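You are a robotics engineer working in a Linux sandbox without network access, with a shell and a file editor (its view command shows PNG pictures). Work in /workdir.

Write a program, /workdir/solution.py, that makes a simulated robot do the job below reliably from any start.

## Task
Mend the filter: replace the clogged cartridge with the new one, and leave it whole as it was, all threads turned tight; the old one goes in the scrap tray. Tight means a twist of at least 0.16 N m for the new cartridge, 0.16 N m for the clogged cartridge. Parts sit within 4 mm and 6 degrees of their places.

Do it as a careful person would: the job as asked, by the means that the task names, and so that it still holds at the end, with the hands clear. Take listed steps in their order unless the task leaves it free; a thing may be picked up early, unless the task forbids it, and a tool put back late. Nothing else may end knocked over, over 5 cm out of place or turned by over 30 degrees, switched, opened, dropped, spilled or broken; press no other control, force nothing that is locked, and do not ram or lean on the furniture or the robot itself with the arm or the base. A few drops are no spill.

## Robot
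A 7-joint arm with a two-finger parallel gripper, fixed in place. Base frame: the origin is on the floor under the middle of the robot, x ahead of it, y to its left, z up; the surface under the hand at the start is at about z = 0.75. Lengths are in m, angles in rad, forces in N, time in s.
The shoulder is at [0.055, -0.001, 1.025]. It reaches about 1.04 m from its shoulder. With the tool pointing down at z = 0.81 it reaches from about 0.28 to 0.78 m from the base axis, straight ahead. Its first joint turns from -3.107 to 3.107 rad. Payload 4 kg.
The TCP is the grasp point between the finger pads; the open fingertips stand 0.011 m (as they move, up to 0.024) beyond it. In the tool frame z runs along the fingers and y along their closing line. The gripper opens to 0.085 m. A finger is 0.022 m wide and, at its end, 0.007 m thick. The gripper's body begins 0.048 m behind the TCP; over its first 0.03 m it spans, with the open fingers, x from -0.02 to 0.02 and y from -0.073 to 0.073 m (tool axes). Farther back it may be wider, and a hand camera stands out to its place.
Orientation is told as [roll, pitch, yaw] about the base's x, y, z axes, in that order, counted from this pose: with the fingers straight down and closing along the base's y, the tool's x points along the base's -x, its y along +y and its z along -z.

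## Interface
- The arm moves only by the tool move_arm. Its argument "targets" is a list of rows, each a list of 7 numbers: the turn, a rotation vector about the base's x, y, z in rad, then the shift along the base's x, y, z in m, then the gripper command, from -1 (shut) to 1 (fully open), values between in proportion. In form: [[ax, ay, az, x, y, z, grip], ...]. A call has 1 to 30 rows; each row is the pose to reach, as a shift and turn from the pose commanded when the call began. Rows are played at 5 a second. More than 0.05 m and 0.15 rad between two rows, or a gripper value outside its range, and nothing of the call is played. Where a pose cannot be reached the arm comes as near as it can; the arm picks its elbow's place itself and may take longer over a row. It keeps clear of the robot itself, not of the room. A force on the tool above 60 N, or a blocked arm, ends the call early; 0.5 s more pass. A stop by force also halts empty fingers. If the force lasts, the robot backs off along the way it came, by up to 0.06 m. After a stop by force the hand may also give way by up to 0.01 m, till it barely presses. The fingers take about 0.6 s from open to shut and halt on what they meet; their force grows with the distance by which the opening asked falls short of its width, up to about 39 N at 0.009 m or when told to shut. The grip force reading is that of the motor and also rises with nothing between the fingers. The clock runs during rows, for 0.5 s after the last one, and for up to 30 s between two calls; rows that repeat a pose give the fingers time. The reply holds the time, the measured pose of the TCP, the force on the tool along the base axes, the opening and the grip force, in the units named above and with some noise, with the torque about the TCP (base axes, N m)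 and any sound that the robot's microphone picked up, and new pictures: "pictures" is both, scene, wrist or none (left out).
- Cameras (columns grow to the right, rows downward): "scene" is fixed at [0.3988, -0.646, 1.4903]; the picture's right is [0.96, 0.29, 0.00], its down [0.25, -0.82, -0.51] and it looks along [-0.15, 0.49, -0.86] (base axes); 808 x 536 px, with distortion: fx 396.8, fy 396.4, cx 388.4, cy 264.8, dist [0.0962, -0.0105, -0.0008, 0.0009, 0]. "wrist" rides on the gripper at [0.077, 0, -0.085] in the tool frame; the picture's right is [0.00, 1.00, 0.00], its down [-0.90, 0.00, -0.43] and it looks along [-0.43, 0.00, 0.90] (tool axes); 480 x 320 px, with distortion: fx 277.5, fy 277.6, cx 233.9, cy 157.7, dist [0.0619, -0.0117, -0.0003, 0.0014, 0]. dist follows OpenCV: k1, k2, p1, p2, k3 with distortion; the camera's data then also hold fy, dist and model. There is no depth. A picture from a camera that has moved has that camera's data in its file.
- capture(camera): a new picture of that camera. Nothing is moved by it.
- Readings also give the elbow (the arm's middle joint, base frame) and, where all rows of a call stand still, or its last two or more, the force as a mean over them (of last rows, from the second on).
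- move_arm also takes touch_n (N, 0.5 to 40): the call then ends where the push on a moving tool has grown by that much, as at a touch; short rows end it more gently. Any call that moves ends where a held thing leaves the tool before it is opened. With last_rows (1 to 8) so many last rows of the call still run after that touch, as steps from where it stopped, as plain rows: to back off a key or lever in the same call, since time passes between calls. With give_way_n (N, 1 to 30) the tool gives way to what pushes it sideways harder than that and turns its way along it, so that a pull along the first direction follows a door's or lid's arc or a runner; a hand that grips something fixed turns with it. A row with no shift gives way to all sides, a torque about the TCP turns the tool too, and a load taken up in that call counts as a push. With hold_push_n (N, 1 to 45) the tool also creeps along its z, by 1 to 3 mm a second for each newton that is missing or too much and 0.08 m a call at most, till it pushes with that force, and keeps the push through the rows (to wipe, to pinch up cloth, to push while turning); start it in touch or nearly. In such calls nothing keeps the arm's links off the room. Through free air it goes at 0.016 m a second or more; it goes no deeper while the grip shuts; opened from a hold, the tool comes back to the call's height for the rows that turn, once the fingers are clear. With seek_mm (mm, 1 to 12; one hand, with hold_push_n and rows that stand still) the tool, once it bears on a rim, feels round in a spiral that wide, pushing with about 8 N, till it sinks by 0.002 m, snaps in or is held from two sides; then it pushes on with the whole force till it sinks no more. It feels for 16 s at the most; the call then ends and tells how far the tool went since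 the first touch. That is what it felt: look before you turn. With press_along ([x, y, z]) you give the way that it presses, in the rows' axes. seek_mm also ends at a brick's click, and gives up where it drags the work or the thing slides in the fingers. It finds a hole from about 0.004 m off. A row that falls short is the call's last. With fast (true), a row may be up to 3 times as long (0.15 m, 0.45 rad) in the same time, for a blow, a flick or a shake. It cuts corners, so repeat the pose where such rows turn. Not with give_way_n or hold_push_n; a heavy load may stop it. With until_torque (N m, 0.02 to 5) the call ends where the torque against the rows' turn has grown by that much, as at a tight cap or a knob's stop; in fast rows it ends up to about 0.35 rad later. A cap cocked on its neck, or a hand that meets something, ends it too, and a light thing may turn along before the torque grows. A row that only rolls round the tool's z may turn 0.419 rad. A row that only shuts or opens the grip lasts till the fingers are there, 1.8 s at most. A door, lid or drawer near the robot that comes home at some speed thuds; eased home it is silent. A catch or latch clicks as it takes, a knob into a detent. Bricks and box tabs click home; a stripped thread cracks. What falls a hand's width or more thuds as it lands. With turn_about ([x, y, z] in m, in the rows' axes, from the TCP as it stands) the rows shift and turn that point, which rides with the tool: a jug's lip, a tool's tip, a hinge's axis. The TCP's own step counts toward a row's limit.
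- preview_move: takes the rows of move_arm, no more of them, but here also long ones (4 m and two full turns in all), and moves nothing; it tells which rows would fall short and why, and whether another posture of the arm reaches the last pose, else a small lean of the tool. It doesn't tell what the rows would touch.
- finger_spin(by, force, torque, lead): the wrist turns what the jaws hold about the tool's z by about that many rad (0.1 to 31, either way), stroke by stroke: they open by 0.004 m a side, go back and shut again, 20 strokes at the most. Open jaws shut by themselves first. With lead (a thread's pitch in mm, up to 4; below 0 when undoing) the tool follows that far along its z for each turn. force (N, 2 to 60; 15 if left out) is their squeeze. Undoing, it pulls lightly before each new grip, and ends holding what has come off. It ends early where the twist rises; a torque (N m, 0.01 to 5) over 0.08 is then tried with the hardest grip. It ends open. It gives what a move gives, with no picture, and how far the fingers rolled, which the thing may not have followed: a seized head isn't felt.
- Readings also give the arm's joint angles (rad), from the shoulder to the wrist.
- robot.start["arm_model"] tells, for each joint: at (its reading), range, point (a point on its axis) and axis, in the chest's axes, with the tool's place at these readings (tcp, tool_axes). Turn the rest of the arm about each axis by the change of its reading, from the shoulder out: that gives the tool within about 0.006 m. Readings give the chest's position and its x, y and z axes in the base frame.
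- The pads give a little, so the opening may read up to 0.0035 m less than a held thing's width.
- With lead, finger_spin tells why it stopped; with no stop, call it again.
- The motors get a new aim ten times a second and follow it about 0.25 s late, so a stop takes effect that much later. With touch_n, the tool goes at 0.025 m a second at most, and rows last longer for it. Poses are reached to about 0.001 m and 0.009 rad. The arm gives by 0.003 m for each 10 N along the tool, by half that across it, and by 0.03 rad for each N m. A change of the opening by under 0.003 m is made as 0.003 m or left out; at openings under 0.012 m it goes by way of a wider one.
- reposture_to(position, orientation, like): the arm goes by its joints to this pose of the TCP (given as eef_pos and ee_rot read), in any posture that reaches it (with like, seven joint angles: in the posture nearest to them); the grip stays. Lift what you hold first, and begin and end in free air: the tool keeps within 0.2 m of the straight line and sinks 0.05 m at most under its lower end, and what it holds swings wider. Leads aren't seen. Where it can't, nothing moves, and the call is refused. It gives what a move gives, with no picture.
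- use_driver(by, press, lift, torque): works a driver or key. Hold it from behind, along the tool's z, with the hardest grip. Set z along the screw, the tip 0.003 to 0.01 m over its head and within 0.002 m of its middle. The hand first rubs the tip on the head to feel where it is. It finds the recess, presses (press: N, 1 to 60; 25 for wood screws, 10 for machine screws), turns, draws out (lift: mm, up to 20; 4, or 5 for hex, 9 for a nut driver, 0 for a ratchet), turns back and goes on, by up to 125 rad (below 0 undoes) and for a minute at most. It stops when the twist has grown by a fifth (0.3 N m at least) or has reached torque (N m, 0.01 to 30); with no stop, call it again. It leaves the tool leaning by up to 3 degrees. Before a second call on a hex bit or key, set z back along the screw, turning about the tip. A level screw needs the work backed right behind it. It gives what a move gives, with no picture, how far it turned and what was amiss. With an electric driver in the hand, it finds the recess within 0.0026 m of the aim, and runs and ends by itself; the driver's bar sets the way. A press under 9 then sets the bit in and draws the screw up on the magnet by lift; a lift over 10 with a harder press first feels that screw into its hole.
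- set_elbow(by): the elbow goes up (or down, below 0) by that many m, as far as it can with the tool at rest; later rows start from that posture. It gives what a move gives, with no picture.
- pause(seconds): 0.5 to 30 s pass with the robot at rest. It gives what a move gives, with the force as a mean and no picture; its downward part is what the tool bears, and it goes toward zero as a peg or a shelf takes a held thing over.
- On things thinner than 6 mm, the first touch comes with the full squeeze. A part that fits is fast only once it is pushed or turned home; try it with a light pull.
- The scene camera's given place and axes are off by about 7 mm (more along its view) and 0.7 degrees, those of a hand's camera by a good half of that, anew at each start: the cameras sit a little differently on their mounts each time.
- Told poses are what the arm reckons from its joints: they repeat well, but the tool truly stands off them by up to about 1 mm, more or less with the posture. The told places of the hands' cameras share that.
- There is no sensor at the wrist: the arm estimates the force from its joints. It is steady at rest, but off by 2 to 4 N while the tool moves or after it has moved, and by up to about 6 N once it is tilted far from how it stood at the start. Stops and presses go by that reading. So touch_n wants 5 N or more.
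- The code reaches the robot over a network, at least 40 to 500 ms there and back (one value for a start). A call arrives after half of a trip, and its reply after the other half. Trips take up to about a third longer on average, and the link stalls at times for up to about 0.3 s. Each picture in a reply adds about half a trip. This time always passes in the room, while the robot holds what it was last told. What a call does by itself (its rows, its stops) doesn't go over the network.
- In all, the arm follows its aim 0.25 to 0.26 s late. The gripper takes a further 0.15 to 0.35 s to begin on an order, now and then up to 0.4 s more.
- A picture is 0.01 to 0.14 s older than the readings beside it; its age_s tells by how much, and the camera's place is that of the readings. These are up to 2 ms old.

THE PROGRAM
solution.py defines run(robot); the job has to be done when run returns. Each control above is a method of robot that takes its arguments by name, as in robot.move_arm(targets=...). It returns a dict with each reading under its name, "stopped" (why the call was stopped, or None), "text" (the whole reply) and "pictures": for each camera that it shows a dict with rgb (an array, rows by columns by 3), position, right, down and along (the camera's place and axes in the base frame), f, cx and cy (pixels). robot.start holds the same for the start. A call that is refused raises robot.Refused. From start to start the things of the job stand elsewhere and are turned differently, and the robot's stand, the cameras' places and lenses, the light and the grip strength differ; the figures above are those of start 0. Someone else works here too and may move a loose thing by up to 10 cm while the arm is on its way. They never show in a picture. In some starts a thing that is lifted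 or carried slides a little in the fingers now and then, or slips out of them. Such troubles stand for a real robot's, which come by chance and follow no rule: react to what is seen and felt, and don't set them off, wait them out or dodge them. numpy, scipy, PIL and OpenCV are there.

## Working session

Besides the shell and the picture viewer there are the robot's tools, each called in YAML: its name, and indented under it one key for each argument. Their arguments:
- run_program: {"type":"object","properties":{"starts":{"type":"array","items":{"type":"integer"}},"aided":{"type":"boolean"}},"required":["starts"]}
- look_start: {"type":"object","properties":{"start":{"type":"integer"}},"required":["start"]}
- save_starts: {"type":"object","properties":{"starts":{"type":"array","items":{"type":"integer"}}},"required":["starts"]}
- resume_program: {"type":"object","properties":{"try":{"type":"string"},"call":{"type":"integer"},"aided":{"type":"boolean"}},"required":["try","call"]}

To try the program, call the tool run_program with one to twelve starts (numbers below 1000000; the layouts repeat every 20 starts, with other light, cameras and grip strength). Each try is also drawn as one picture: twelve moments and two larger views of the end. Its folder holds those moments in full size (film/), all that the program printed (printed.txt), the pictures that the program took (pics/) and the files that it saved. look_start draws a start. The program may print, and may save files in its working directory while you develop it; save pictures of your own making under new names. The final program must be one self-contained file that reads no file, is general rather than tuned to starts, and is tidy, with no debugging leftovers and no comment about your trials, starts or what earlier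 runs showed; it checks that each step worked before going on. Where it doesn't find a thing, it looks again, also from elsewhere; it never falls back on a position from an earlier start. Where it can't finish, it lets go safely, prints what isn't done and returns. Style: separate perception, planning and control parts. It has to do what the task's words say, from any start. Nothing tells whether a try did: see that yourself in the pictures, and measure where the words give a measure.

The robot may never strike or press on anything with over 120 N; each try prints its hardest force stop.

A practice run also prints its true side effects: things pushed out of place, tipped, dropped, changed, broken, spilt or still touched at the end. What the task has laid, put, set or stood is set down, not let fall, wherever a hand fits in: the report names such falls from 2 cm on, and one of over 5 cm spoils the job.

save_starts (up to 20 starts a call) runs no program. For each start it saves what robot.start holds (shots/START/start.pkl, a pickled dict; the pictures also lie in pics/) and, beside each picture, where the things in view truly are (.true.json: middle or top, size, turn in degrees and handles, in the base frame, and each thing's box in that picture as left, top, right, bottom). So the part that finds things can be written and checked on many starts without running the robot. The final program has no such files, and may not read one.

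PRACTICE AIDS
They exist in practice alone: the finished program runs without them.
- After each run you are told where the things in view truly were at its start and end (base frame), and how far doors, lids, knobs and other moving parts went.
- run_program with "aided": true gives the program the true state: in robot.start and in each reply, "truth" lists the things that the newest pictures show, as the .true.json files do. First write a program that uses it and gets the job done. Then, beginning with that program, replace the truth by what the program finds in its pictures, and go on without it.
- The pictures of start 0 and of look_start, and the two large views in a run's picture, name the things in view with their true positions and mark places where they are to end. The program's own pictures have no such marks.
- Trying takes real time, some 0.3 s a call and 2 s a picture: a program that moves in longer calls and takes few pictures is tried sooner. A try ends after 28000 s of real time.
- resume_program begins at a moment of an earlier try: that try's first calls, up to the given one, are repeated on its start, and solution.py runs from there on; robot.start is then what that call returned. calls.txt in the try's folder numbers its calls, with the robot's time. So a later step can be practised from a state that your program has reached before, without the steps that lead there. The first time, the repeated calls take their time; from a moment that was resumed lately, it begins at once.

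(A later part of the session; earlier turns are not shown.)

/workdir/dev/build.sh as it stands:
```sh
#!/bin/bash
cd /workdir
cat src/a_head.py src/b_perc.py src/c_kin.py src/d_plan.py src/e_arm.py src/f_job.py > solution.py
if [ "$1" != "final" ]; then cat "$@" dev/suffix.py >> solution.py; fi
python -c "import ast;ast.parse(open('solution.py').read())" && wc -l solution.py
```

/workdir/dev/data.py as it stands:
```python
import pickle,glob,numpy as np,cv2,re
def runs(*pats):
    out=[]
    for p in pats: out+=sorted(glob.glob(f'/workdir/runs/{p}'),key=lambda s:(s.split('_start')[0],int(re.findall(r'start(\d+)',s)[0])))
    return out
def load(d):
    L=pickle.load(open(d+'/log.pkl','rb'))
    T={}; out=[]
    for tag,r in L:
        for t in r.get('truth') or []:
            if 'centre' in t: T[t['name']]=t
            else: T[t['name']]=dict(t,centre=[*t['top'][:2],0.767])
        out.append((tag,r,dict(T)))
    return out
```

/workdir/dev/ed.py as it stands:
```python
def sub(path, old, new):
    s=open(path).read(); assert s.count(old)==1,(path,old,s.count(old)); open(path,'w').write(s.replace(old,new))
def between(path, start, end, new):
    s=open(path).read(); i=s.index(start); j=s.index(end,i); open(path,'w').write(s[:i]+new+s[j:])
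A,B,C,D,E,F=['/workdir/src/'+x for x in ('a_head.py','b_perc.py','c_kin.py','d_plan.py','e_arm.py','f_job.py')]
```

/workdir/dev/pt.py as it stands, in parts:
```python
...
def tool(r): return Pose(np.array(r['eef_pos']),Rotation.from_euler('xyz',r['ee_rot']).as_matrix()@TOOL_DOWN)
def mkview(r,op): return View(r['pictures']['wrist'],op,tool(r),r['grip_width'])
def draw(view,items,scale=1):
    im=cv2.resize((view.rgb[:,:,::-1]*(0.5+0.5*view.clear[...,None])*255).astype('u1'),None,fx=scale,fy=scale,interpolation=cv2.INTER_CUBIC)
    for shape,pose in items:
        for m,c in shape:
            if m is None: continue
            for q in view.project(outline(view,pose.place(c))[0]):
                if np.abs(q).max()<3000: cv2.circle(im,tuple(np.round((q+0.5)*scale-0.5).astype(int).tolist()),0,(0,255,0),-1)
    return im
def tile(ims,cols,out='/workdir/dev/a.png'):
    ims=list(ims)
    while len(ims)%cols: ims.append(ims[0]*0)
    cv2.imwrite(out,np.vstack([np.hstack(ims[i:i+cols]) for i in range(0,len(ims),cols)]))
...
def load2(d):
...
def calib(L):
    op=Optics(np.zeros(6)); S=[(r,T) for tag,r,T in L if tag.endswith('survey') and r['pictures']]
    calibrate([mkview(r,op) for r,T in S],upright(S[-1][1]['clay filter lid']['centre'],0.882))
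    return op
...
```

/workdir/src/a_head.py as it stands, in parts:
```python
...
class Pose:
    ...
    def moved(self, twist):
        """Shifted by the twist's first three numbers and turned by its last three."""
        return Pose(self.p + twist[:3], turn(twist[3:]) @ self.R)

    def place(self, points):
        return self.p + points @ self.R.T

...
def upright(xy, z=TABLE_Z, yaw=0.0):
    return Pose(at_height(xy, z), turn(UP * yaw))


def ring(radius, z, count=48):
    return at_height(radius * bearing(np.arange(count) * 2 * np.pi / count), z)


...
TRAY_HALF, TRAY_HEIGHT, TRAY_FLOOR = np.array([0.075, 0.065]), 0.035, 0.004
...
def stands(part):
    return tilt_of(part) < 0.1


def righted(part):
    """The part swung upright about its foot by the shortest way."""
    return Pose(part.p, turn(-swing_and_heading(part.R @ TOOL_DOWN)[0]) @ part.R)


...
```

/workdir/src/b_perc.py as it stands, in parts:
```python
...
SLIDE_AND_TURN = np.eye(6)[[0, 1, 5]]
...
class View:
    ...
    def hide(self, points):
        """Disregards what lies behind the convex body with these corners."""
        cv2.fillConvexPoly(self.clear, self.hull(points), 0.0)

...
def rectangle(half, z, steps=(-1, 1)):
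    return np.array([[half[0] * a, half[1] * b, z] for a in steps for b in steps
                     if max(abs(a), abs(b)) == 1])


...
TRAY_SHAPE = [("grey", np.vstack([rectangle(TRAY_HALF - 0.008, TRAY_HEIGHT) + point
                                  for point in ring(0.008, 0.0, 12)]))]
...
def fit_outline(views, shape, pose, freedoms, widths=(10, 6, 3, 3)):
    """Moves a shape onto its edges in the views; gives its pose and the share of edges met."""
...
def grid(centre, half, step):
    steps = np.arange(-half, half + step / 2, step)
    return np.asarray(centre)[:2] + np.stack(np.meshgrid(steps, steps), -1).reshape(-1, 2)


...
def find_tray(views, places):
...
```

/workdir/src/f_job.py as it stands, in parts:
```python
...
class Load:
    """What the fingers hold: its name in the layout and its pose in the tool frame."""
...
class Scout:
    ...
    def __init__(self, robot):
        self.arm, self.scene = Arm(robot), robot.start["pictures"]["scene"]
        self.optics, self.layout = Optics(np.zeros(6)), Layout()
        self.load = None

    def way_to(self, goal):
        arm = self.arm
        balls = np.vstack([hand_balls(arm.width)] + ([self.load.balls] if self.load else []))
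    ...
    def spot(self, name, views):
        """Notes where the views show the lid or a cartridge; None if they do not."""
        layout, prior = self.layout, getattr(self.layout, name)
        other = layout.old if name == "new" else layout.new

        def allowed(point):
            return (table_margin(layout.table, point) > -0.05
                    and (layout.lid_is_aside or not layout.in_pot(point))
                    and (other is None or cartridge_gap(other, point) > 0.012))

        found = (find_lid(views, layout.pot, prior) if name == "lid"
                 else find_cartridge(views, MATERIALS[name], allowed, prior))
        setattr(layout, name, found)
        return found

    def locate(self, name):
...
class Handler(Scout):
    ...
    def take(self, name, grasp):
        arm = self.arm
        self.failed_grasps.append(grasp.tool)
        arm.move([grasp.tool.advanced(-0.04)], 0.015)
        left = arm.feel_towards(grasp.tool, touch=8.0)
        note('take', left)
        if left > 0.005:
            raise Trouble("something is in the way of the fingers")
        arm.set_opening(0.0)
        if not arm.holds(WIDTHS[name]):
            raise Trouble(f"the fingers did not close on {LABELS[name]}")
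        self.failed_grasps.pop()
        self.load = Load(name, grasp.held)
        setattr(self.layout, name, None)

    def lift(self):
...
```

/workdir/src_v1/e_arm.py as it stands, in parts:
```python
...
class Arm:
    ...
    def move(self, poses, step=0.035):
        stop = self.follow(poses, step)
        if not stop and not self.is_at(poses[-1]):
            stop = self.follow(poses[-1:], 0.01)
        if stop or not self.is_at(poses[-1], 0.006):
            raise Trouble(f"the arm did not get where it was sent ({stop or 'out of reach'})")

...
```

View /workdir/start0/pics/000_scene.png

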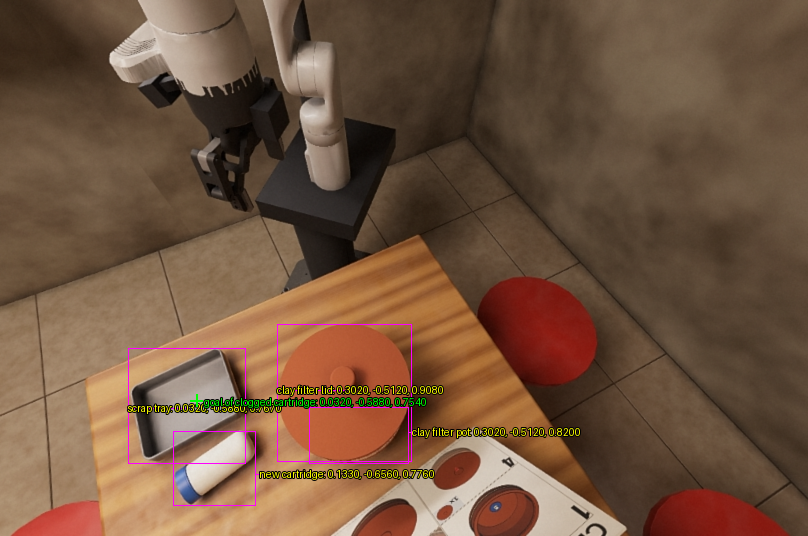

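```bash
cd /workdir && cat dev/pt.py dev/t9.py dev/scan.py dev/lg.py dev/pics.py; ls runs | tail -30
```

```text
import sys,time; sys.path.insert(0,'/workdir/dev')
from data import *
def note(*a,**k): pass
exec(open('/workdir/src/a_head.py').read()+open('/workdir/src/b_perc.py').read()+open('/workdir/src/c_kin.py').read()+open('/workdir/src/d_plan.py').read())
def tool(r): return Pose(np.array(r['eef_pos']),Rotation.from_euler('xyz',r['ee_rot']).as_matrix()@TOOL_DOWN)
def mkview(r,op): return View(r['pictures']['wrist'],op,tool(r),r['grip_width'])
def draw(view,items,scale=1):
    im=cv2.resize((view.rgb[:,:,::-1]*(0.5+0.5*view.clear[...,None])*255).astype('u1'),None,fx=scale,fy=scale,interpolation=cv2.INTER_CUBIC)
    for shape,pose in items:
        for m,c in shape:
            if m is None: continue
            for q in view.project(outline(view,pose.place(c))[0]):
                if np.abs(q).max()<3000: cv2.circle(im,tuple(np.round((q+0.5)*scale-0.5).astype(int).tolist()),0,(0,255,0),-1)
    return im
def tile(ims,cols,out='/workdir/dev/a.png'):
    ims=list(ims)
    while len(ims)%cols: ims.append(ims[0]*0)
    cv2.imwrite(out,np.vstack([np.hstack(ims[i:i+cols]) for i in range(0,len(ims),cols)]))
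np.set_printoptions(precision=1,suppress=True,linewidth=200)
def load2(d):
    L=pickle.load(open(d+'/log2.pkl','rb')); T={}; out=[]; last=None
    for tag,name,kw,r in L:
        for t in r.get('truth') or []:
            if 'centre' in t: T[t['name']]=t
        if 'eef_pos' in r: last=r
        r=dict(r)
        for k in ('eef_pos','ee_rot','grip_width'): r[k]=last[k]
        r['pictures']={c:dict(p,rgb=cv2.imdecode(p['rgb'],1)) for c,p in r['pictures'].items()}
        out.append((tag,r,dict(T)))
    return out
def calib(L):
    op=Optics(np.zeros(6)); S=[(r,T) for tag,r,T in L if tag.endswith('survey') and r['pictures']]
    calibrate([mkview(r,op) for r,T in S],upright(S[-1][1]['clay filter lid']['centre'],0.882))
    return op
def crop(view,items,centre,scale=4,w=480,h=480):
    im=draw(view,items,scale); q=(view.project(np.asarray(centre,float))*scale).astype(int)
    im=cv2.copyMakeBorder(im,1000,1000,1000,1000,0); return im[q[1]+1000-h//2:q[1]+1000+h//2,q[0]+1000-w//2:q[0]+1000+w//2]
exec(open('/workdir/dev/pt.py').read())
import glob
def note(tag,*a,**k):
    if tag in('lid','cartridge'): print('    ',tag,np.round(a,2),end=' ')
for d in sorted(glob.glob('runs/025_*')+glob.glob('runs/024_*')):
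    L=load2(d); op=calib(L)
    S=[(r,T) for tag,r,T in L if r['pictures']][-7:]; T=S[-1][1]
    V=[mkview(r,op) for r,_ in S]; pot=upright(T['clay filter pot']['centre']); print(d)
    t0=time.time()
    lid=find_lid(V[3:],pot); t=T['clay filter lid']
    print('lid',lid and (lid.advanced(0.0265).p-t['centre'])*1e3,lid and round(np.degrees(tilt_of(lid))),t['tilt'],t['foot_top_z'],'%.1fs'%(time.time()-t0))
    t=T.get('clogged cartridge')
    if t and t['tilt']>0 and t['centre'][2]>0:
        for vs in (V[3:],V[:2],V[:1]):
            t0=time.time(); c=find_cartridge(vs,OLD,lambda p:apart(p,T['new cartridge']['centre'])>0.05 and apart(p,pot.p)<0.4)
            print('old',c and (middle_of(c)-t['centre'])*1e3,c and round(np.degrees(tilt_of(c))),t['tilt'],'%.1fs'%(time.time()-t0))
import pickle,sys,numpy as np,glob
# events: things that moved while not near the hand, slips, and slides in the hand
for d in sorted(sum([glob.glob('/workdir/runs/'+a+'*') for a in sys.argv[1:]],[])):
    L=pickle.load(open(d+'/log2.pkl','rb')); last={}; out=[]; tcp=None; w=0.085
    for i,(tag,name,kw,r) in enumerate(L):
        ptcp,pw=tcp,w
        if 'eef_pos' in r: tcp=np.array(r['eef_pos']); w=r['grip_width']
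        slip=pw>0.03 and w<0.02 or 'left the tool' in (r.get('stopped') or '')
        for t in r.get('truth') or []:
            if 'centre' not in t or 'washer' in t['name']: continue
            c=np.array(t['centre']); n=t['name']
            if n in last and np.linalg.norm(c-last[n][0])>0.006:
                held=(pw<0.056 or w<0.056) and np.linalg.norm(last[n][0]-ptcp)<0.06
                if slip and held: out.append('%d SLIP %s from %s at tcp %s -> %s tilt %d'%(i,n[:7],last[n][0],np.round(tcp,3),c,t['tilt']))
                elif not held and (last[n][1]>=i-3 or np.linalg.norm(c-tcp)>0.06): out.append('%d MOVED %s %s -> %s tilt %d (%s) tcp %s -> %s'%(i,n[:14],last[n][0],c,t['tilt'],'/'.join(tag.split('/')[-3:]),np.round(ptcp,2),np.round(tcp,2)))
            last[n]=(c,i)
    if out: print(d.split('/')[-1]); print('\n'.join('   '+o for o in out))
import pickle,sys,numpy as np
L=pickle.load(open(sys.argv[1]+'/log2.pkl','rb'))
a=int(sys.argv[2]) if len(sys.argv)>2 else 0; b=int(sys.argv[3]) if len(sys.argv)>3 else 10**6
names=sys.argv[4:]
for i,(tag,name,kw,r) in list(enumerate(L))[a:b]:
    keys=['time','eef_pos','ee_rot','force','torque','grip_width','grip_force','stopped']
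    skip={'joint angles','elbow','chest position','chest axes','text','truth','pictures','wrist','scene','taken','arm_model','mean force',"joints allow a turn about the tool's z of"}
    print(i,'/'.join(tag.split('/')[-3:]),name if name!='move_arm' else len(kw['targets']),' '.join(f'{k}={str(v)[:70]}' for k,v in r.items() if k not in skip and v is not None and not k.startswith('stopped in')).replace(', ',',').replace('eef_pos','p').replace('ee_rot','r').replace('grip_','g').replace('force','f').replace('torque','t'))
    for t in r.get('truth',[]) or []:
        if any(n in t['name'] for n in names) and 'centre' in t: print('        ',t['name'],t['centre'],t['yaw'],t['tilt'],t['foot_top_z'])
import pickle,sys,numpy as np,cv2
# pics.py cols scale RUN:call ...
cols=int(sys.argv[1]); sc=float(sys.argv[2]); ims=[]; C={}
import glob
for a in sys.argv[3:]:
    d,i=a.split(':'); d=sorted(glob.glob('/workdir/runs/*'+d))[-1]
    if d not in C: C[d]=pickle.load(open(d+'/log2.pkl','rb'))
    r=C[d][int(i)][3]
    im=cv2.resize(cv2.imdecode(r['pictures']['wrist']['rgb'],1)[:,:,::-1],None,fx=sc,fy=sc,interpolation=cv2.INTER_CUBIC if sc>1 else cv2.INTER_AREA)
    cv2.putText(im,a,(4,14),0,0.45,(0,255,0),1); ims.append(im)
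while len(ims)%cols: ims.append(ims[0]*0)
cv2.imwrite('/workdir/dev/a.png',np.vstack([np.hstack(ims[i:i+cols]) for i in range(0,len(ims),cols)]))
023_start64
023_start66
023_start72
023_start73
023_start74
023_start75
023_start76
023_start77
023_start78
023_start79
023_start80
023_start81
024_start102
024_start103
024_start108
024_start109
024_start110
024_start111
024_start113
024_start117
025_start122
025_start123
025_start128
025_start129
025_start130
025_start131
025_start133
025_start135
025_start137
025_start139
```

```bash
cd /workdir && cat > /tmp/e.py <<'EOF'
exec(open('/workdir/dev/ed.py').read())
sub(A,'''def righted(part):''','''def leans(part):
    return not stands(part) and abs(part.R[2, 2]) > 0.12


def righted(part):''')
sub(F,'''        self.load = None

    def way_to''','''        self.load = None
        self.sightings = {}             # the views in which each part was last found

    def way_to''')
sub(F,'''        """Notes where the views show the lid or a cartridge; None if they do not."""
        layout, prior = self.layout, getattr(self.layout, name)
        other = layout.old if name == "new" else layout.new
''','''        """Notes where the views show the lid or a cartridge; None if they do not.

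        One view does not tell the distance of a part that leans on something.
        """
        layout, prior = self.layout, getattr(self.layout, name)
        other = layout.old if name == "new" else layout.new
        if prior and leans(prior):
            views = views + self.sightings[name][:4]
''')
sub(F,'''        setattr(layout, name, found)
        return found
''','''        if found and leans(found) and len(views) < 2:
            found = None
        self.sightings[name] = views
        setattr(layout, name, found)
        return found
''')
sub(F,'''        self.failed_grasps.append(grasp.tool)
        arm.move(''','''        self.failed_grasps.append(grasp.tool)
        setattr(self.layout, name, None)
        arm.move(''')
sub(F,'''        self.load = Load(name, grasp.held)
        setattr(self.layout, name, None)
''','''        self.load = Load(name, grasp.held)
''')
EOF
python /tmp/e.py && dev/build.sh /dev/null
```

```text
1832 solution.py
```

run_program:
  starts: [200,201,202,203,204,205,206,207,208,209]
  aided: true

```text
start 200: the program ran to its end; ended at 496 s after 137 calls; force stops 0; side effects: none; picture: runs/026_start200/film.png
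truly, at the start (base frame, m): clay filter pot middle [0.302, -0.512, 0.82], turned -135.0 degrees; clay filter lid middle [0.302, -0.512, 0.908], turned -135.0 degrees; new cartridge middle [0.133, -0.656, 0.776], turned 54.0 degrees; scrap tray top [0.032, -0.588, 0.754], turned -134.0 degrees
truly, at the end (base frame, m): clay filter pot middle [0.302, -0.512, 0.82], turned -134.0 degrees; clay filter lid middle [0.302, -0.513, 0.908], turned -135.0 degrees; clogged cartridge middle [0.034, -0.585, 0.807], turned 80.0 degrees; scrap tray top [0.032, -0.588, 0.754], turned -134.0 degrees; leaflet middle [0.454, -0.703, 0.883], turned -130.0 degrees; scrap tray middle [0.032, -0.588, 0.767], turned -134.0 degrees
Done.

start 201: the program ran to its end; ended at 515 s after 126 calls; force stops 0; side effects: none; picture: runs/026_start201/film.png
truly, at the start (base frame, m): clay filter pot middle [0.421, -0.49, 0.82], turned -142.0 degrees; clay filter lid middle [0.421, -0.49, 0.908], turned -142.0 degrees; new cartridge middle [0.279, -0.831, 0.776], turned -179.0 degrees; scrap tray top [0.189, -0.548, 0.754], turned -141.0 degrees
truly, at the end (base frame, m): clay filter pot middle [0.42, -0.49, 0.82], turned -152.0 degrees; clay filter lid middle [0.42, -0.49, 0.908], turned -146.0 degrees; clogged cartridge middle [0.189, -0.547, 0.807], turned 61.0 degrees; scrap tray top [0.189, -0.548, 0.754], turned -141.0 degrees; scrap tray middle [0.189, -0.548, 0.767], turned -141.0 degrees; leaflet middle [0.682, -0.706, 0.883], turned -128.0 degrees
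Done.

start 202: the program ran to its end; ended at 508 s after 123 calls; force stops 0; side effects: none; picture: runs/026_start202/film.png
truly, at the start (base frame, m): clay filter pot middle [0.599, -0.196, 0.82], turned -140.0 degrees; clay filter lid middle [0.599, -0.196, 0.908], turned -140.0 degrees; new cartridge middle [0.629, -0.487, 0.776], turned 174.0 degrees; scrap tray top [0.45, -0.486, 0.754], turned -83.0 degrees; scrap tray middle [0.45, -0.486, 0.767], turned -83.0 degrees
truly, at the end (base frame, m): clay filter pot middle [0.599, -0.196, 0.82], turned -141.0 degrees; clay filter lid middle [0.6, -0.197, 0.908], turned -135.0 degrees; clogged cartridge middle [0.449, -0.483, 0.807], turned 50.0 degrees; scrap tray top [0.45, -0.486, 0.754], turned -83.0 degrees; leaflet middle [0.882, -0.162, 0.883], turned -98.0 degrees; scrap tray middle [0.45, -0.486, 0.767], turned -83.0 degrees
Done.

start 203: the program ran to its end; ended at 571 s after 152 calls; force stops 0; side effects: none; picture: runs/026_start203/film.png
truly, at the start (base frame, m): clay filter pot middle [0.349, -0.485, 0.82], turned -146.0 degrees; clay filter lid middle [0.349, -0.485, 0.908], turned -146.0 degrees; new cartridge middle [0.281, -0.696, 0.776], turned -148.0 degrees; scrap tray top [0.135, -0.598, 0.754], turned -144.0 degrees
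truly, at the end (base frame, m): clay filter pot middle [0.348, -0.484, 0.82], turned -146.0 degrees; clay filter lid middle [0.349, -0.484, 0.908], turned -147.0 degrees; clogged cartridge middle [0.137, -0.595, 0.807], turned 71.0 degrees; scrap tray top [0.135, -0.598, 0.754], turned -144.0 degrees; scrap tray middle [0.135, -0.598, 0.767], turned -144.0 degrees; leaflet middle [0.624, -0.636, 0.883], turned -135.0 degrees
TROUBLE 92 the arm did not get where it was sent (the held thing left the tool)
Done.

start 204: the program ran to its end; ended at 557 s after 145 calls; force stops 0; side effects: none; picture: runs/026_start204/film.png
truly, at the start (base frame, m): clay filter pot middle [0.247, -0.523, 0.82], turned 161.0 degrees; clay filter lid middle [0.247, -0.523, 0.908], turned 161.0 degrees; new cartridge middle [0.183, -0.764, 0.776], turned 103.0 degrees; scrap tray top [0.006, -0.622, 0.754], turned -134.0 degrees; scrap tray middle [0.006, -0.622, 0.767], turned -134.0 degrees
truly, at the end (base frame, m): clay filter lid middle [0.246, -0.524, 0.908], turned 161.0 degrees; clogged cartridge middle [0.007, -0.62, 0.807], turned 22.0 degrees; scrap tray top [0.006, -0.623, 0.754], turned -134.0 degrees; leaflet middle [0.532, -0.661, 0.883], turned -139.0 degrees; scrap tray middle [0.006, -0.623, 0.767], turned -134.0 degrees
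Done.

start 205: the program ran to its end; ended at 512 s after 141 calls; force stops 0; side effects: none; picture: runs/026_start205/film.png
truly, at the start (base frame, m): clay filter pot middle [0.382, -0.487, 0.82], turned -115.0 degrees; clay filter lid middle [0.382, -0.487, 0.908], turned -115.0 degrees; new cartridge middle [0.313, -0.723, 0.776], turned -127.0 degrees; scrap tray top [0.159, -0.62, 0.754], turned -121.0 degrees
truly, at the end (base frame, m): clay filter pot middle [0.382, -0.487, 0.82], turned -115.0 degrees; clay filter lid middle [0.382, -0.488, 0.908], turned -115.0 degrees; clogged cartridge middle [0.161, -0.617, 0.807], turned 87.0 degrees; scrap tray top [0.159, -0.62, 0.754], turned -121.0 degrees; leaflet middle [0.603, -0.668, 0.883], turned -140.0 degrees; scrap tray middle [0.159, -0.62, 0.767], turned -121.0 degrees
Done.

start 206: the program ran to its end; ended at 586 s after 159 calls; force stops 0; side effects: none; picture: runs/026_start206/film.png
truly, at the start (base frame, m): clay filter pot middle [0.371, -0.398, 0.82], turned -149.0 degrees; clay filter lid middle [0.371, -0.398, 0.908], turned -149.0 degrees; new cartridge middle [0.206, -0.663, 0.776], turned -85.0 degrees; scrap tray top [0.069, -0.487, 0.754], turned -160.0 degrees
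truly, at the end (base frame, m): clay filter pot middle [0.37, -0.398, 0.82], turned -149.0 degrees; clay filter lid middle [0.369, -0.399, 0.908], turned -149.0 degrees; clogged cartridge middle [0.071, -0.484, 0.807], turned 55.0 degrees; scrap tray top [0.069, -0.487, 0.754], turned -160.0 degrees; leaflet middle [0.526, -0.649, 0.883], turned -133.0 degrees; scrap tray middle [0.069, -0.487, 0.767], turned -160.0 degrees
TROUBLE 129 something is in the way of the fingers
Done.

start 207: the program ran to its end; ended at 533 s after 144 calls; force stops 0; side effects: none; picture: runs/026_start207/film.png
truly, at the start (base frame, m): clay filter pot middle [0.255, -0.589, 0.82], turned 165.0 degrees; clay filter lid middle [0.255, -0.589, 0.908], turned 165.0 degrees; new cartridge middle [0.005, -0.759, 0.776], turned -32.0 degrees; scrap tray top [0.011, -0.563, 0.754], turned 163.0 degrees; scrap tray middle [0.011, -0.563, 0.767], turned 163.0 degrees
truly, at the end (base frame, m): clay filter pot middle [0.255, -0.589, 0.82], turned 158.0 degrees; clay filter lid middle [0.256, -0.589, 0.908], turned 165.0 degrees; clogged cartridge middle [0.023, -0.557, 0.807], turned 17.0 degrees; scrap tray top [0.011, -0.563, 0.754], turned 163.0 degrees; leaflet middle [0.361, -0.882, 0.883], turned 178.0 degrees; scrap tray middle [0.011, -0.563, 0.767], turned 163.0 degrees
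Done.

start 208: the program ran to its end; ended at 409 s after 143 calls; force stops 0; side effects: none; picture: runs/026_start208/film.png
truly, at the start (base frame, m): clay filter pot middle [0.285, -0.373, 0.82], turned 176.0 degrees; clay filter lid middle [0.285, -0.373, 0.908], turned 176.0 degrees; new cartridge middle [0.176, -0.59, 0.776], turned 20.0 degrees; scrap tray top [0.026, -0.477, 0.754], turned -127.0 degrees
truly, at the end (base frame, m): clay filter pot middle [0.285, -0.374, 0.82], turned 176.0 degrees; cartridge washer middle [0.285, -0.374, 0.768], turned 176.0 degrees; clay filter lid middle [0.195, -0.583, 0.776], turned 176.0 degrees; new cartridge middle [0.466, -0.373, 0.803], turned 39.0 degrees; clogged cartridge middle [0.178, -0.401, 0.776], turned -164.0 degrees; scrap tray top [0.026, -0.477, 0.754], turned -127.0 degrees; leaflet middle [0.514, -0.615, 0.883], turned -127.0 degrees; scrap tray middle [0.026, -0.477, 0.767], turned -127.0 degrees
TROUBLE 68 the arm did not get where it was sent (the held thing left the tool)
TROUBLE 108 the arm did not get where it was sent (the held thing left the tool)
TROUBLE 122 there is no way to grasp the clogged cartridge
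TROUBLE 128 there is no way to grasp the clogged cartridge
TROUBLE 134 there is no way to grasp the clogged cartridge
TROUBLE 140 there is no way to grasp the clogged cartridge
Not done: put the clogged cartridge in the scrap tray; screw the new cartridge on tight; put the lid back (there is no way to grasp the clogged cartridge).

start 209: the program ran to its end; ended at 480 s after 123 calls; force stops 0; side effects: none; picture: runs/026_start209/film.png
truly, at the start (base frame, m): clay filter pot middle [0.347, -0.421, 0.82], turned 179.0 degrees; clay filter lid middle [0.347, -0.421, 0.908], turned 179.0 degrees; new cartridge middle [0.219, -0.68, 0.776], turned -2.0 degrees; scrap tray top [0.088, -0.518, 0.754], turned -157.0 degrees
truly, at the end (base frame, m): clay filter pot middle [0.347, -0.42, 0.82], turned 179.0 degrees; clay filter lid middle [0.348, -0.421, 0.908], turned 179.0 degrees; clogged cartridge middle [0.091, -0.517, 0.807], turned 29.0 degrees; scrap tray top [0.088, -0.518, 0.754], turned -157.0 degrees; scrap tray middle [0.088, -0.518, 0.767], turned -157.0 degrees; leaflet middle [0.623, -0.63, 0.883], turned -135.0 degrees
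Done.
```

```bash
cd /workdir && python dev/scan.py 026; cat runs/026_start208/notes.txt | tail -42; echo; tail -14 runs/026_start206/notes.txt; echo; grep -n "held\|down\|cartridge" runs/026_start207/notes.txt
```

```text
026_start203
   92 SLIP new car from [ 0.332 -0.323  0.818] at tcp [ 0.332 -0.322  0.939] -> [ 0.331 -0.323  0.803] tilt 0
026_start204
   86 MOVED new cartridge [ 0.229 -0.342  0.803] -> [ 0.303 -0.291  0.808] tilt 41 (pick_up/travel/move) tcp [ 0.25 -0.52  1.01] -> [ 0.23 -0.34  0.91]
   87 MOVED new cartridge [ 0.303 -0.291  0.808] -> [ 0.262 -0.277  0.776] tilt 92 (take_upright/pick_up/look) tcp [ 0.23 -0.34  0.91] -> [ 0.23 -0.34  0.91]
026_start206
   127 MOVED clay filter li [ 0.37  -0.167  0.776] -> [ 0.328 -0.217  0.776] tilt 0 (pick_up/take/move) tcp [ 0.37 -0.17  0.89] -> [ 0.37 -0.17  0.84]
026_start208
   68 SLIP clogged from [ 0.285 -0.373  0.842] at tcp [ 0.286 -0.374  0.965] -> [ 0.323 -0.364  0.821] tilt 42
   108 SLIP clogged from [ 0.361 -0.537  0.818] at tcp [ 0.193 -0.509  0.921] -> [ 0.179 -0.438  0.806] tilt 46
   109 MOVED clogged cartri [ 0.179 -0.438  0.806] -> [ 0.178 -0.401  0.776] tilt 92 (recover/withdraw/set_opening) tcp [ 0.19 -0.51  0.92] -> [ 0.19 -0.51  0.92]
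52 pull True [0.0,0.0,0.0] [-3.0, 0.2, 0.1]
53 spin -8.2 None [285.4,-373.6,860.0]
55 pull True [0.0,0.0,0.0] [-2.5, 0.3, 0.7]
56 spin -8.15 None [284.3,-373.5,863.1]
58 pull True [0.0,0.0,0.0] [-3.1, 0.4, 1.7]
59 spin -1.1 None [284.7,-374.4,863.2]
61 pull True [0.0,0.0,0.0] [-0.6, -1.4, 0.6]
62 spin -1.1 None [285.3,-374.6,863.4]
64 pull True [0.0,0.0,0.0] [-1.7, -0.7, 2.3]
65 spin -1.1 None [285.3,-374.8,863.9]
67 pull False [0.2,0.4,11.8] [-2.1, -1.0, -0.7]
68 TROUBLE the arm did not get where it was sent (the held thing left the tool)
73 elbow [-1.562, 0.463, -0.813, 1.517, 0.342, 1.323, 2.555] [-1.239, 0.363, -0.298, 1.529, 0.112, 1.276, 2.768] None
76 round 0.98 pot_err[1.3,-0.2]
76 cartridge 0 3 old_err[-28.6,-6.9,3.5] tilt 0/42
84 tray 0.699
84 cartridge 1.37 14 old_err[0.9,-1.3,-1.0] tilt 40/42
84 grasp 1.53 52.8 0.064
87 cartridge 1.39 16 old_err[0.2,-1.3,-1.7] tilt 42/42
89 take 0.000281
91 pull False [0.1,0.4,11.8] [-3.6, 0.6, -0.9]
94 held 1.11 1.09 1.05 0.991 [0.2,-0.1,-1.1] old_err[-0.3,-0.1,-2.2] tilt 41/42
96 held 0.775 0.519 0.459 0.734 [3.0,1.9,-3.0] old_err[2.4,0.8,-1.7] tilt 0/5
98 down 0.000357
100 grasp 0 1.48e-06 0.085
103 cartridge 1.39 6 old_err[1.9,-1.4,0.5] tilt 0/0
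105 take 0.000194
108 TROUBLE the arm did not get where it was sent (the held thing left the tool)
114 round 0.99 pot_err[1.2,-0.2]
114 cartridge 0 3 old_err[104.2,34.6,48.5] tilt 0/92
122 tray 0.694
122 cartridge 0.953 14 old_err[0.3,-0.3,0.4] tilt 92/92
122 TROUBLE there is no way to grasp the clogged cartridge
128 round 0.98 pot_err[1.2,0.0]
128 cartridge 0 3 old_err[103.3,34.4,48.5] tilt 0/92
128 TROUBLE there is no way to grasp the clogged cartridge
134 round 0.98 pot_err[1.2,0.0]
134 cartridge 0 3 old_err[103.5,34.6,48.5] tilt 0/92
134 TROUBLE there is no way to grasp the clogged cartridge
140 round 0.975 pot_err[1.2,-0.0]
140 cartridge 0 3 old_err[103.2,34.0,48.5] tilt 0/92
140 TROUBLE there is no way to grasp the clogged cartridge

141 covered [0.0,0.0,0.0,0.0,0.0,0.0,0.0,0.0]
141 covered [0.0,0.0,0.0,0.0,0.0,0.0,0.0,0.0]
141 lid 0.757 0.852 0.904 0.789 lid_err[-2.0,-0.6]
143 round 0.818 pot_err[-0.7,0.1]
143 grasp 0 0 0.085
146 lid 0.96 1.05 1.09 lid_err[-1.4,-0.5]
148 take 0.000285
153 held 0.461 0.588 0.922 0.945 [-6.4,5.6,1.2] lid_err[-3.9,4.4]
155 down 7.25e-05
159 covered [1000.0,1000.0,1000.0,1000.0,1000.0,1000.0,1000.0,1000.0]
159 covered [1000.0,1000.0,1000.0,1000.0,1000.0,1000.0,1000.0,1000.0]
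159 covered [1000.0,1000.0,1000.0,1000.0,1000.0,1000.0,1000.0,1000.0]
159 lid 1 1.08 1.12 lid_err[-0.8,0.3]
159 final [-1.2,-0.8,132.0]

5:16 cartridge 1.65 5 cart_err[-1.4,-0.2,0.4] tilt 92/92
7:19 cartridge 1.58 3 cart_err[-1.5,0.4,0.0] tilt 92/92
9:24 held 0.747 0.727 0.697 0.643 [-0.7,0.1,0.1] cart_err[-2.4,0.5,0.6] tilt 92/92
10:28 held 1.06 1.04 0.966 0.939 [-1.2,-0.1,0.2] cart_err[-2.5,-2.5,-0.1] tilt 92/92
11:30 down 0.00025
13:36 cartridge 1.7 3 cart_err[-1.5,-1.7,0.4] tilt 92/92
16:40 cartridge 1.71 3 cart_err[-1.5,-1.5,0.0] tilt 92/92
18:45 held 1.06 1.04 0.962 0.912 [-0.7,0.0,-0.8] cart_err[-0.9,-0.7,-0.2] tilt 92/92
19:48 held 1.07 1.05 0.989 0.94 [-0.6,-1.3,0.9] cart_err[-0.5,-0.9,-0.2] tilt 0/0
20:50 down -0.000354
27:60 held 1.12 1.1 1.05 1 [-0.9,-0.3,-0.7] lid_err[-1.6,-0.8]
28:62 held 1.12 1.1 1.05 1 [0.1,0.0,-0.3] lid_err[-0.7,-0.5]
29:64 down -0.000525
31:69 cartridge 1.31 1 old_err[-1.6,-0.9,-0.5] tilt 0/0
44:92 held 1.05 1.03 0.97 0.943 [-0.6,-0.7,-1.3] old_err[-1.5,-0.8,-1.0] tilt 0/1
46:94 held 1.09 1.07 1.03 0.977 [0.2,0.3,-0.3] old_err[-1.3,-0.4,-2.1] tilt 0/0
47:96 down -0.00169
48:100 cartridge 1.69 5 old_err[-1.1,0.9,-3.5] tilt 0/0
50:103 cartridge 0 3 cart_err[119.6,-131.2,21.5] tilt 0/0
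52:106 cartridge 1.29 15 cart_err[-0.4,-0.9,0.5] tilt 0/0
54:112 held 0.982 0.962 0.917 0.855 [-0.1,0.1,-1.2] cart_err[-1.1,-0.4,-1.5] tilt 0/0
56:114 held 0.736 0.716 0.669 0.708 [-0.4,0.1,0.4] cart_err[-0.6,0.4,-1.0] tilt 0/0
67:138 held 1.12 1.1 1.05 1 [-1.3,0.1,-0.8] lid_err[-1.3,-0.1]
68:140 down -0.000266
```

View /workdir/runs/026_start208/film.png

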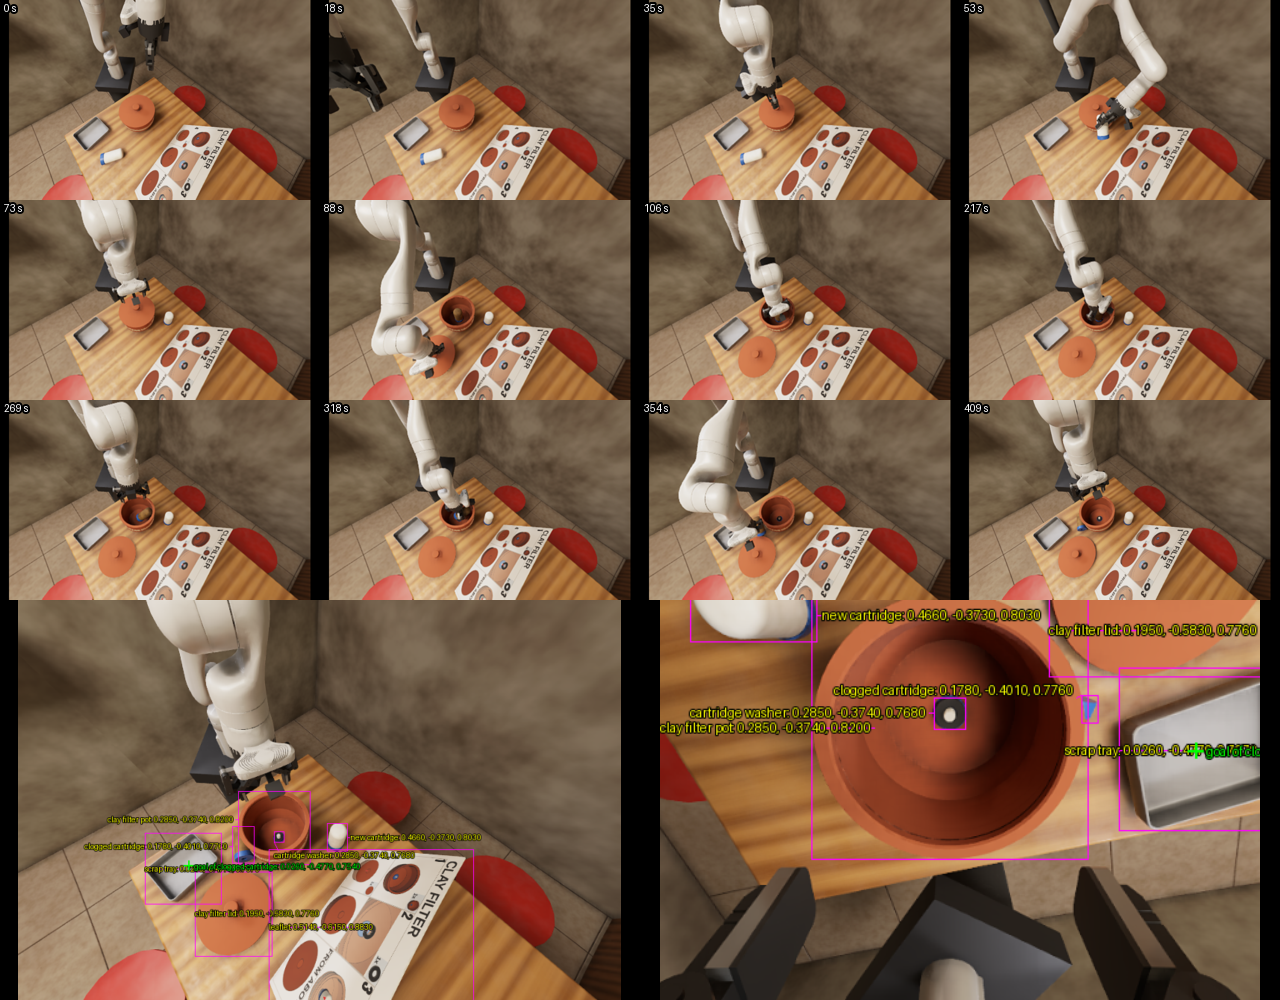

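```bash
cd /workdir && cat > dev/t10.py <<'EOF'
exec(open('/workdir/dev/pt.py').read())
import glob
ims=[]
for d in sorted(glob.glob('runs/026_*')):
    L=load2(d); op=calib(L)
    S=[(r,T) for tag,r,T in L if tag.endswith('survey') and r['pictures']]
    V=[mkview(r,op) for r,_ in S[:4]]
    t=[t for tag,r,T in L for t in r.get('truth') or [] if t['name']=='scrap tray' and 'centre' in t]
    if not t: continue
    c=np.array(t[0]['centre'])
    a=find_tray(V,grid(c,0.05,0.012))
    R=[r for tag,r,T in L if tag.endswith('put_in_tray/check_load/look')]
    out=[(a.p-c)[:2]*1e3]
    for r in R:
        v=mkview(r,op); v.hide(v.tool.place(np.vstack([ring(0.031,z) for z in (-0.021,0.091)])))
        b=find_tray([v],grid(c,0.05,0.012)); out.append((b.p-c)[:2]*1e3)
        ims.append(draw(v,[(TRAY_SHAPE,b)]))
    print(d,out,t[0]['size'] if 'size' in t[0] else '')
tile(ims,3)
EOF
python dev/t10.py
```

```text
runs/026_start200 [array([-0.7,  2.4]), array([1.2, 2.4])] [0.15, 0.13, 0.035]
runs/026_start201 [array([-0.8,  1.5]), array([2.2, 1.4])] [0.15, 0.13, 0.035]
runs/026_start202 [array([-0.9,  0. ]), array([-0.3,  2.1])] [0.15, 0.13, 0.035]
runs/026_start203 [array([-2.2,  3. ]), array([1.2, 2.3])] [0.15, 0.13, 0.035]
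runs/026_start204 [array([-0.6,  0.3]), array([2.4, 0.5])] [0.15, 0.13, 0.035]
runs/026_start205 [array([0.9, 2. ]), array([2.3, 2.9])] [0.15, 0.13, 0.035]
runs/026_start206 [array([-0.8,  1.5]), array([2.2, 0.6])] [0.15, 0.13, 0.035]
runs/026_start207 [array([0.4, 1.2]), array([-1. , -0.4])] [0.15, 0.13, 0.035]
runs/026_start208 [array([ 4.5, -2.5])] [0.15, 0.13, 0.035]
runs/026_start209 [array([0.3, 2.8]), array([2. , 4.1])] [0.15, 0.13, 0.035]
```

View /workdir/dev/a.png

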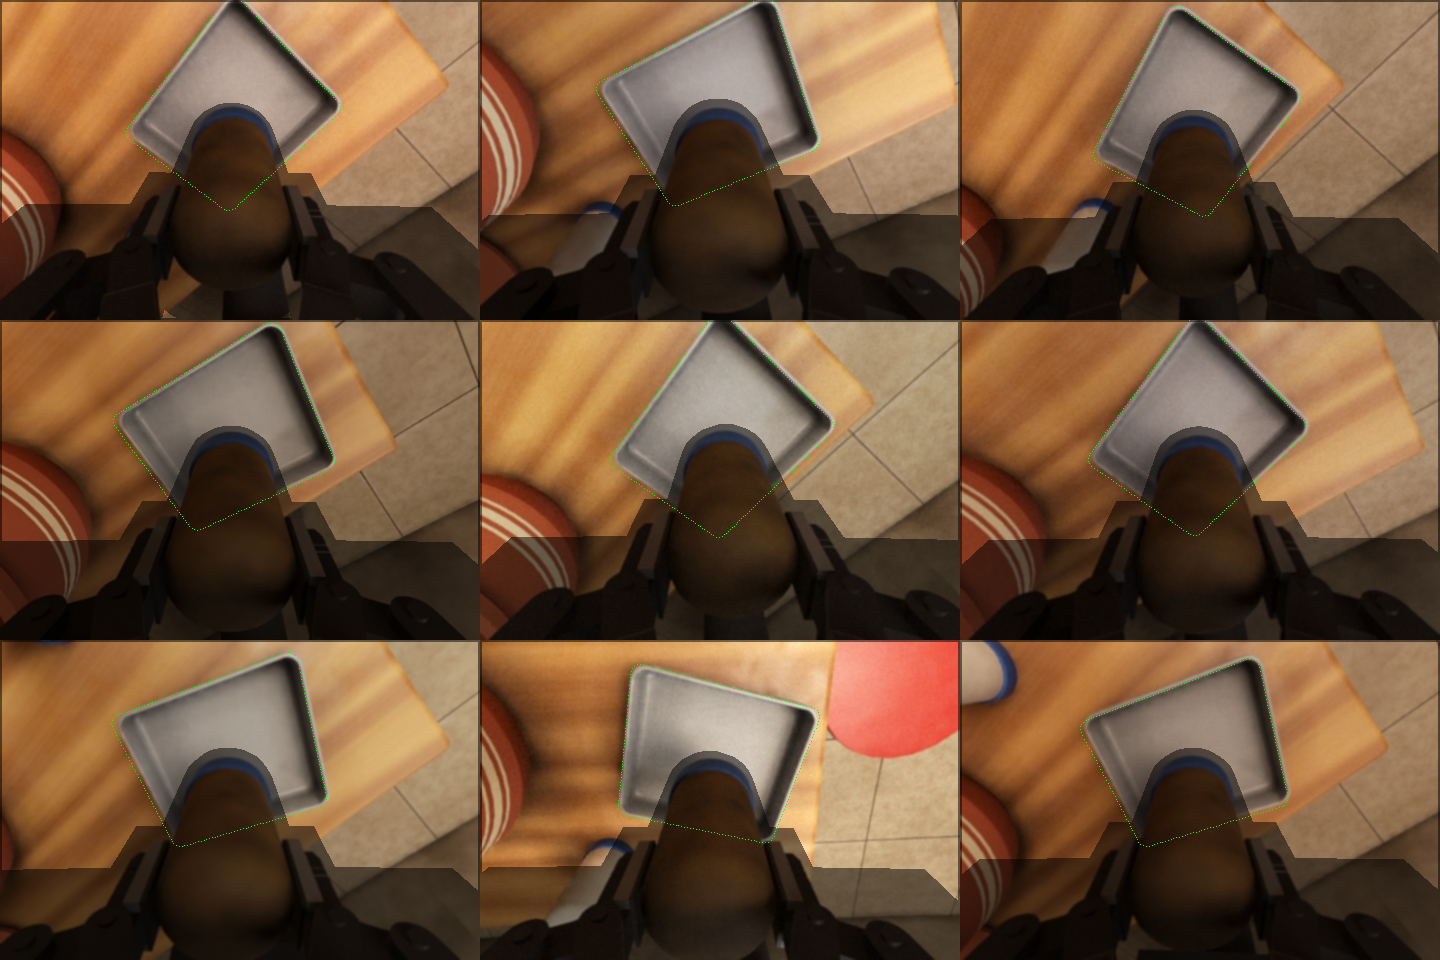

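```bash
cd /workdir && grep tray runs/026_start207/notes.txt; python dev/lg.py runs/026_start207 88 101 tray clogged | cut -c1-230; cat > dev/t11.py <<'EOF'
exec(open('/workdir/dev/pt.py').read())
import glob
D=[]
for d in sorted(glob.glob('runs/026_*')):
    L=load2(d); op=calib(L)
    S=[(r,T) for tag,r,T in L if tag.endswith('survey') and r['pictures']]
    V=[mkview(r,op) for r,_ in S[:4]]
    t=[t for tag,r,T in L for t in r.get('truth') or [] if t['name']=='scrap tray' and 'centre' in t]
    c=np.array(t[0]['centre'])
    R=[r for tag,r,T in L if tag.endswith('put_in_tray/check_load/look')]
    if not R: continue
    v=mkview(R[0],op); v.hide(v.tool.place(np.vstack([ring(0.031,z) for z in (-0.021,0.091)])))
    D.append((V,v,upright(c,yaw=np.radians(t[0]['yaw']))))
for shrink,rad in ((0,.008),(0.001,.008),(0.0015,.008),(0.002,.008),(0.0015,.011),(0.002,.011)):
    shape=[("grey", np.vstack([rectangle(TRAY_HALF - rad-shrink, TRAY_HEIGHT) + point for point in ring(rad, 0.0, 16)]))]
    o=[]
    for V,v,T in D:
        a,sa=fit_outline(V,shape,T,SLIDE_AND_TURN); b,sb=fit_outline([v],shape,T,SLIDE_AND_TURN); c,sc=fit_outline([v],shape,T.moved(np.eye(6)[5]*np.pi/2),SLIDE_AND_TURN,(24,14,8,4,3))
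        o.append([*(a.p-T.p)[:2]*1e3,sa*100,*(b.p-T.p)[:2]*1e3,sb*100,sc*100])
    print(shrink,rad,np.mean(o,0),np.std(o,0))
EOF
python dev/t11.py
```

```text
16 tray 0.711 tray_err[0.4,1.2]
92 tray 0.72 tray_err[11.3,6.3]
88 remove_old/unscrew/is_anchored 9 time=318.0 p=[0.2536,-0.5897,0.8743] r=[0.0,-0.009,-1.427] f=[1.6,1.0,-1.3] t=[-0.19,0.25,0.1] gwidth=0.0491 gf=21.7
         clogged cartridge [0.254, -0.589, 0.842] -150.0 0 [0.788, 0.896]
         scrap tray [0.011, -0.563, 0.767] 163.0 0 [0.75, 0.785]
89 unscrew/rise/move 11 time=320.9 p=[0.2537,-0.5893,1.0024] r=[-0.001,-0.002,-1.428] f=[1.0,0.9,-2.1] t=[-0.28,0.0,-0.09] gwidth=0.0491 gf=22.0
         clogged cartridge [0.254, -0.589, 0.97] -150.0 0 [0.916, 1.024]
         scrap tray [0.011, -0.563, 0.767] 163.0 0 [0.75, 0.785]
90 hover/travel/move 27 time=327.0 p=[0.0533,-0.5671,1.005] r=[0.0,-0.001,2.074] f=[0.2,1.0,-1.9] t=[-0.32,0.02,-0.02] gwidth=0.0491 gf=21.8
         clogged cartridge [0.054, -0.567, 0.973] 51.0 1 [0.919, 1.026]
         scrap tray [0.011, -0.563, 0.767] 163.0 0 [0.75, 0.785]
91 hover/travel/move 13 time=330.2 p=[0.0112,-0.561,0.9298] r=[0.003,0.002,1.496] f=[1.6,0.0,-2.2] t=[-0.03,0.26,0.07] gwidth=0.0491 gf=21.9
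         clogged cartridge [0.012, -0.561, 0.897] 18.0 1 [0.843, 0.951]
         scrap tray [0.011, -0.563, 0.767] 163.0 0 [0.75, 0.785]
92 put_in_tray/check_load/look capture 
         clogged cartridge [0.012, -0.561, 0.897] 18.0 1 [0.843, 0.951]
         scrap tray [0.011, -0.563, 0.767] 163.0 0 [0.75, 0.785]
93 set_down/travel/move 6 time=332.6 p=[0.023,-0.5561,0.871] r=[-0.003,-0.004,1.498] f=[2.6,0.2,-2.1] t=[-0.17,0.27,-0.07] gwidth=0.0491 gf=21.7
         clogged cartridge [0.024, -0.556, 0.839] 18.0 0 [0.785, 0.892]
         scrap tray [0.011, -0.563, 0.767] 163.0 0 [0.75, 0.785]
94 set_down/check_load/look capture 
         clogged cartridge [0.024, -0.556, 0.839] 18.0 0 [0.785, 0.892]
         scrap tray [0.011, -0.563, 0.767] 163.0 0 [0.75, 0.785]
95 set_upright/set_down/move 3 time=334.2 p=[0.0228,-0.5565,0.8719] r=[0.003,0.002,1.488] f=[2.5,0.0,-1.3] t=[-0.27,0.27,0.12] gwidth=0.0491 gf=21.8
         clogged cartridge [0.023, -0.557, 0.839] 17.0 1 [0.785, 0.893]
         scrap tray [0.011, -0.563, 0.767] 163.0 0 [0.75, 0.785]
96 set_down/lower_onto/feel_towards 15 stopped=stopped in row 11: the f on the tool changed by as much as was ask time=337.1 p=[0.0224,-0.557,0.84] r=[0.003,0.002,1.488] f=[0.8,0.1,-0.1] t=[-0.04,0.02,0.02] gwidth=0.0491 gf=21.8
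         clogged cartridge [0.023, -0.557, 0.808] 17.0 0 [0.754, 0.861]
         scrap tray [0.011, -0.563, 0.767] 163.0 0 [0.75, 0.785]
97 set_down/lower_onto/set_opening 3 time=338.9 p=[0.0228,-0.5566,0.8399] r=[0.003,0.002,1.488] f=[0.8,-0.5,0.1] t=[-0.01,0.13,-0.07] gwidth=0.0725 gf=0.0
         clogged cartridge [0.023, -0.557, 0.807] 17.0 0 [0.754, 0.861]
         scrap tray [0.011, -0.563, 0.767] 163.0 0 [0.75, 0.785]
98 set_down/lower_onto/move 6 time=340.8 p=[0.0229,-0.5562,0.9] r=[0.003,0.002,1.488] f=[1.7,1.0,0.2] t=[-0.14,0.32,-0.04] gwidth=0.0725 gf=0.1
         clogged cartridge [0.023, -0.557, 0.807] 17.0 0 [0.754, 0.861]
         scrap tray [0.011, -0.563, 0.767] 163.0 0 [0.75, 0.785]
99 put_in_tray/rise/move 5 time=342.5 p=[0.0226,-0.5561,0.9302] r=[0.003,0.002,1.487] f=[0.8,0.9,-0.2] t=[-0.22,0.1,-0.06] gwidth=0.0725 gf=0.2
         clogged cartridge [0.023, -0.557, 0.807] 17.0 0 [0.754, 0.861]
         scrap tray [0.011, -0.563, 0.767] 163.0 0 [0.75, 0.785]
100 remove_old/put_in_tray/look capture 
         clogged cartridge [0.023, -0.557, 0.807] 17.0 0 [0.754, 0.861]
         scrap tray [0.011, -0.563, 0.767] 163.0 0 [0.75, 0.785]
0 0.008 [-0.5  1.7 71.4  1.4  1.8 70.5 76.2] [0.8 1.  4.6 1.2 1.3 6.8 9.3]
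0.001 0.008 [ 1.   1.4 85.2  1.4  0.4 81.5 72.1] [1.  0.9 3.5 0.8 1.3 7.4 3.9]
0.0015 0.008 [ 1.1  1.4 87.3  1.5 -0.2 95.4 74.7] [0.9 0.8 3.2 0.8 1.3 2.6 3.7]
0.002 0.008 [ 1.3  1.3 91.3  1.5 -0.7 96.8 78. ] [0.7 0.6 5.  0.9 1.3 2.6 5.5]
0.0015 0.011 [ 1.2  1.4 88.3  1.4 -0.2 97.5 75.7] [0.9 0.8 3.6 0.8 1.3 2.2 4.1]
0.002 0.011 [ 1.3  1.3 92.8  1.5 -0.7 97.8 78. ] [0.8 0.6 4.9 0.8 1.3 2.1 6.2]
```

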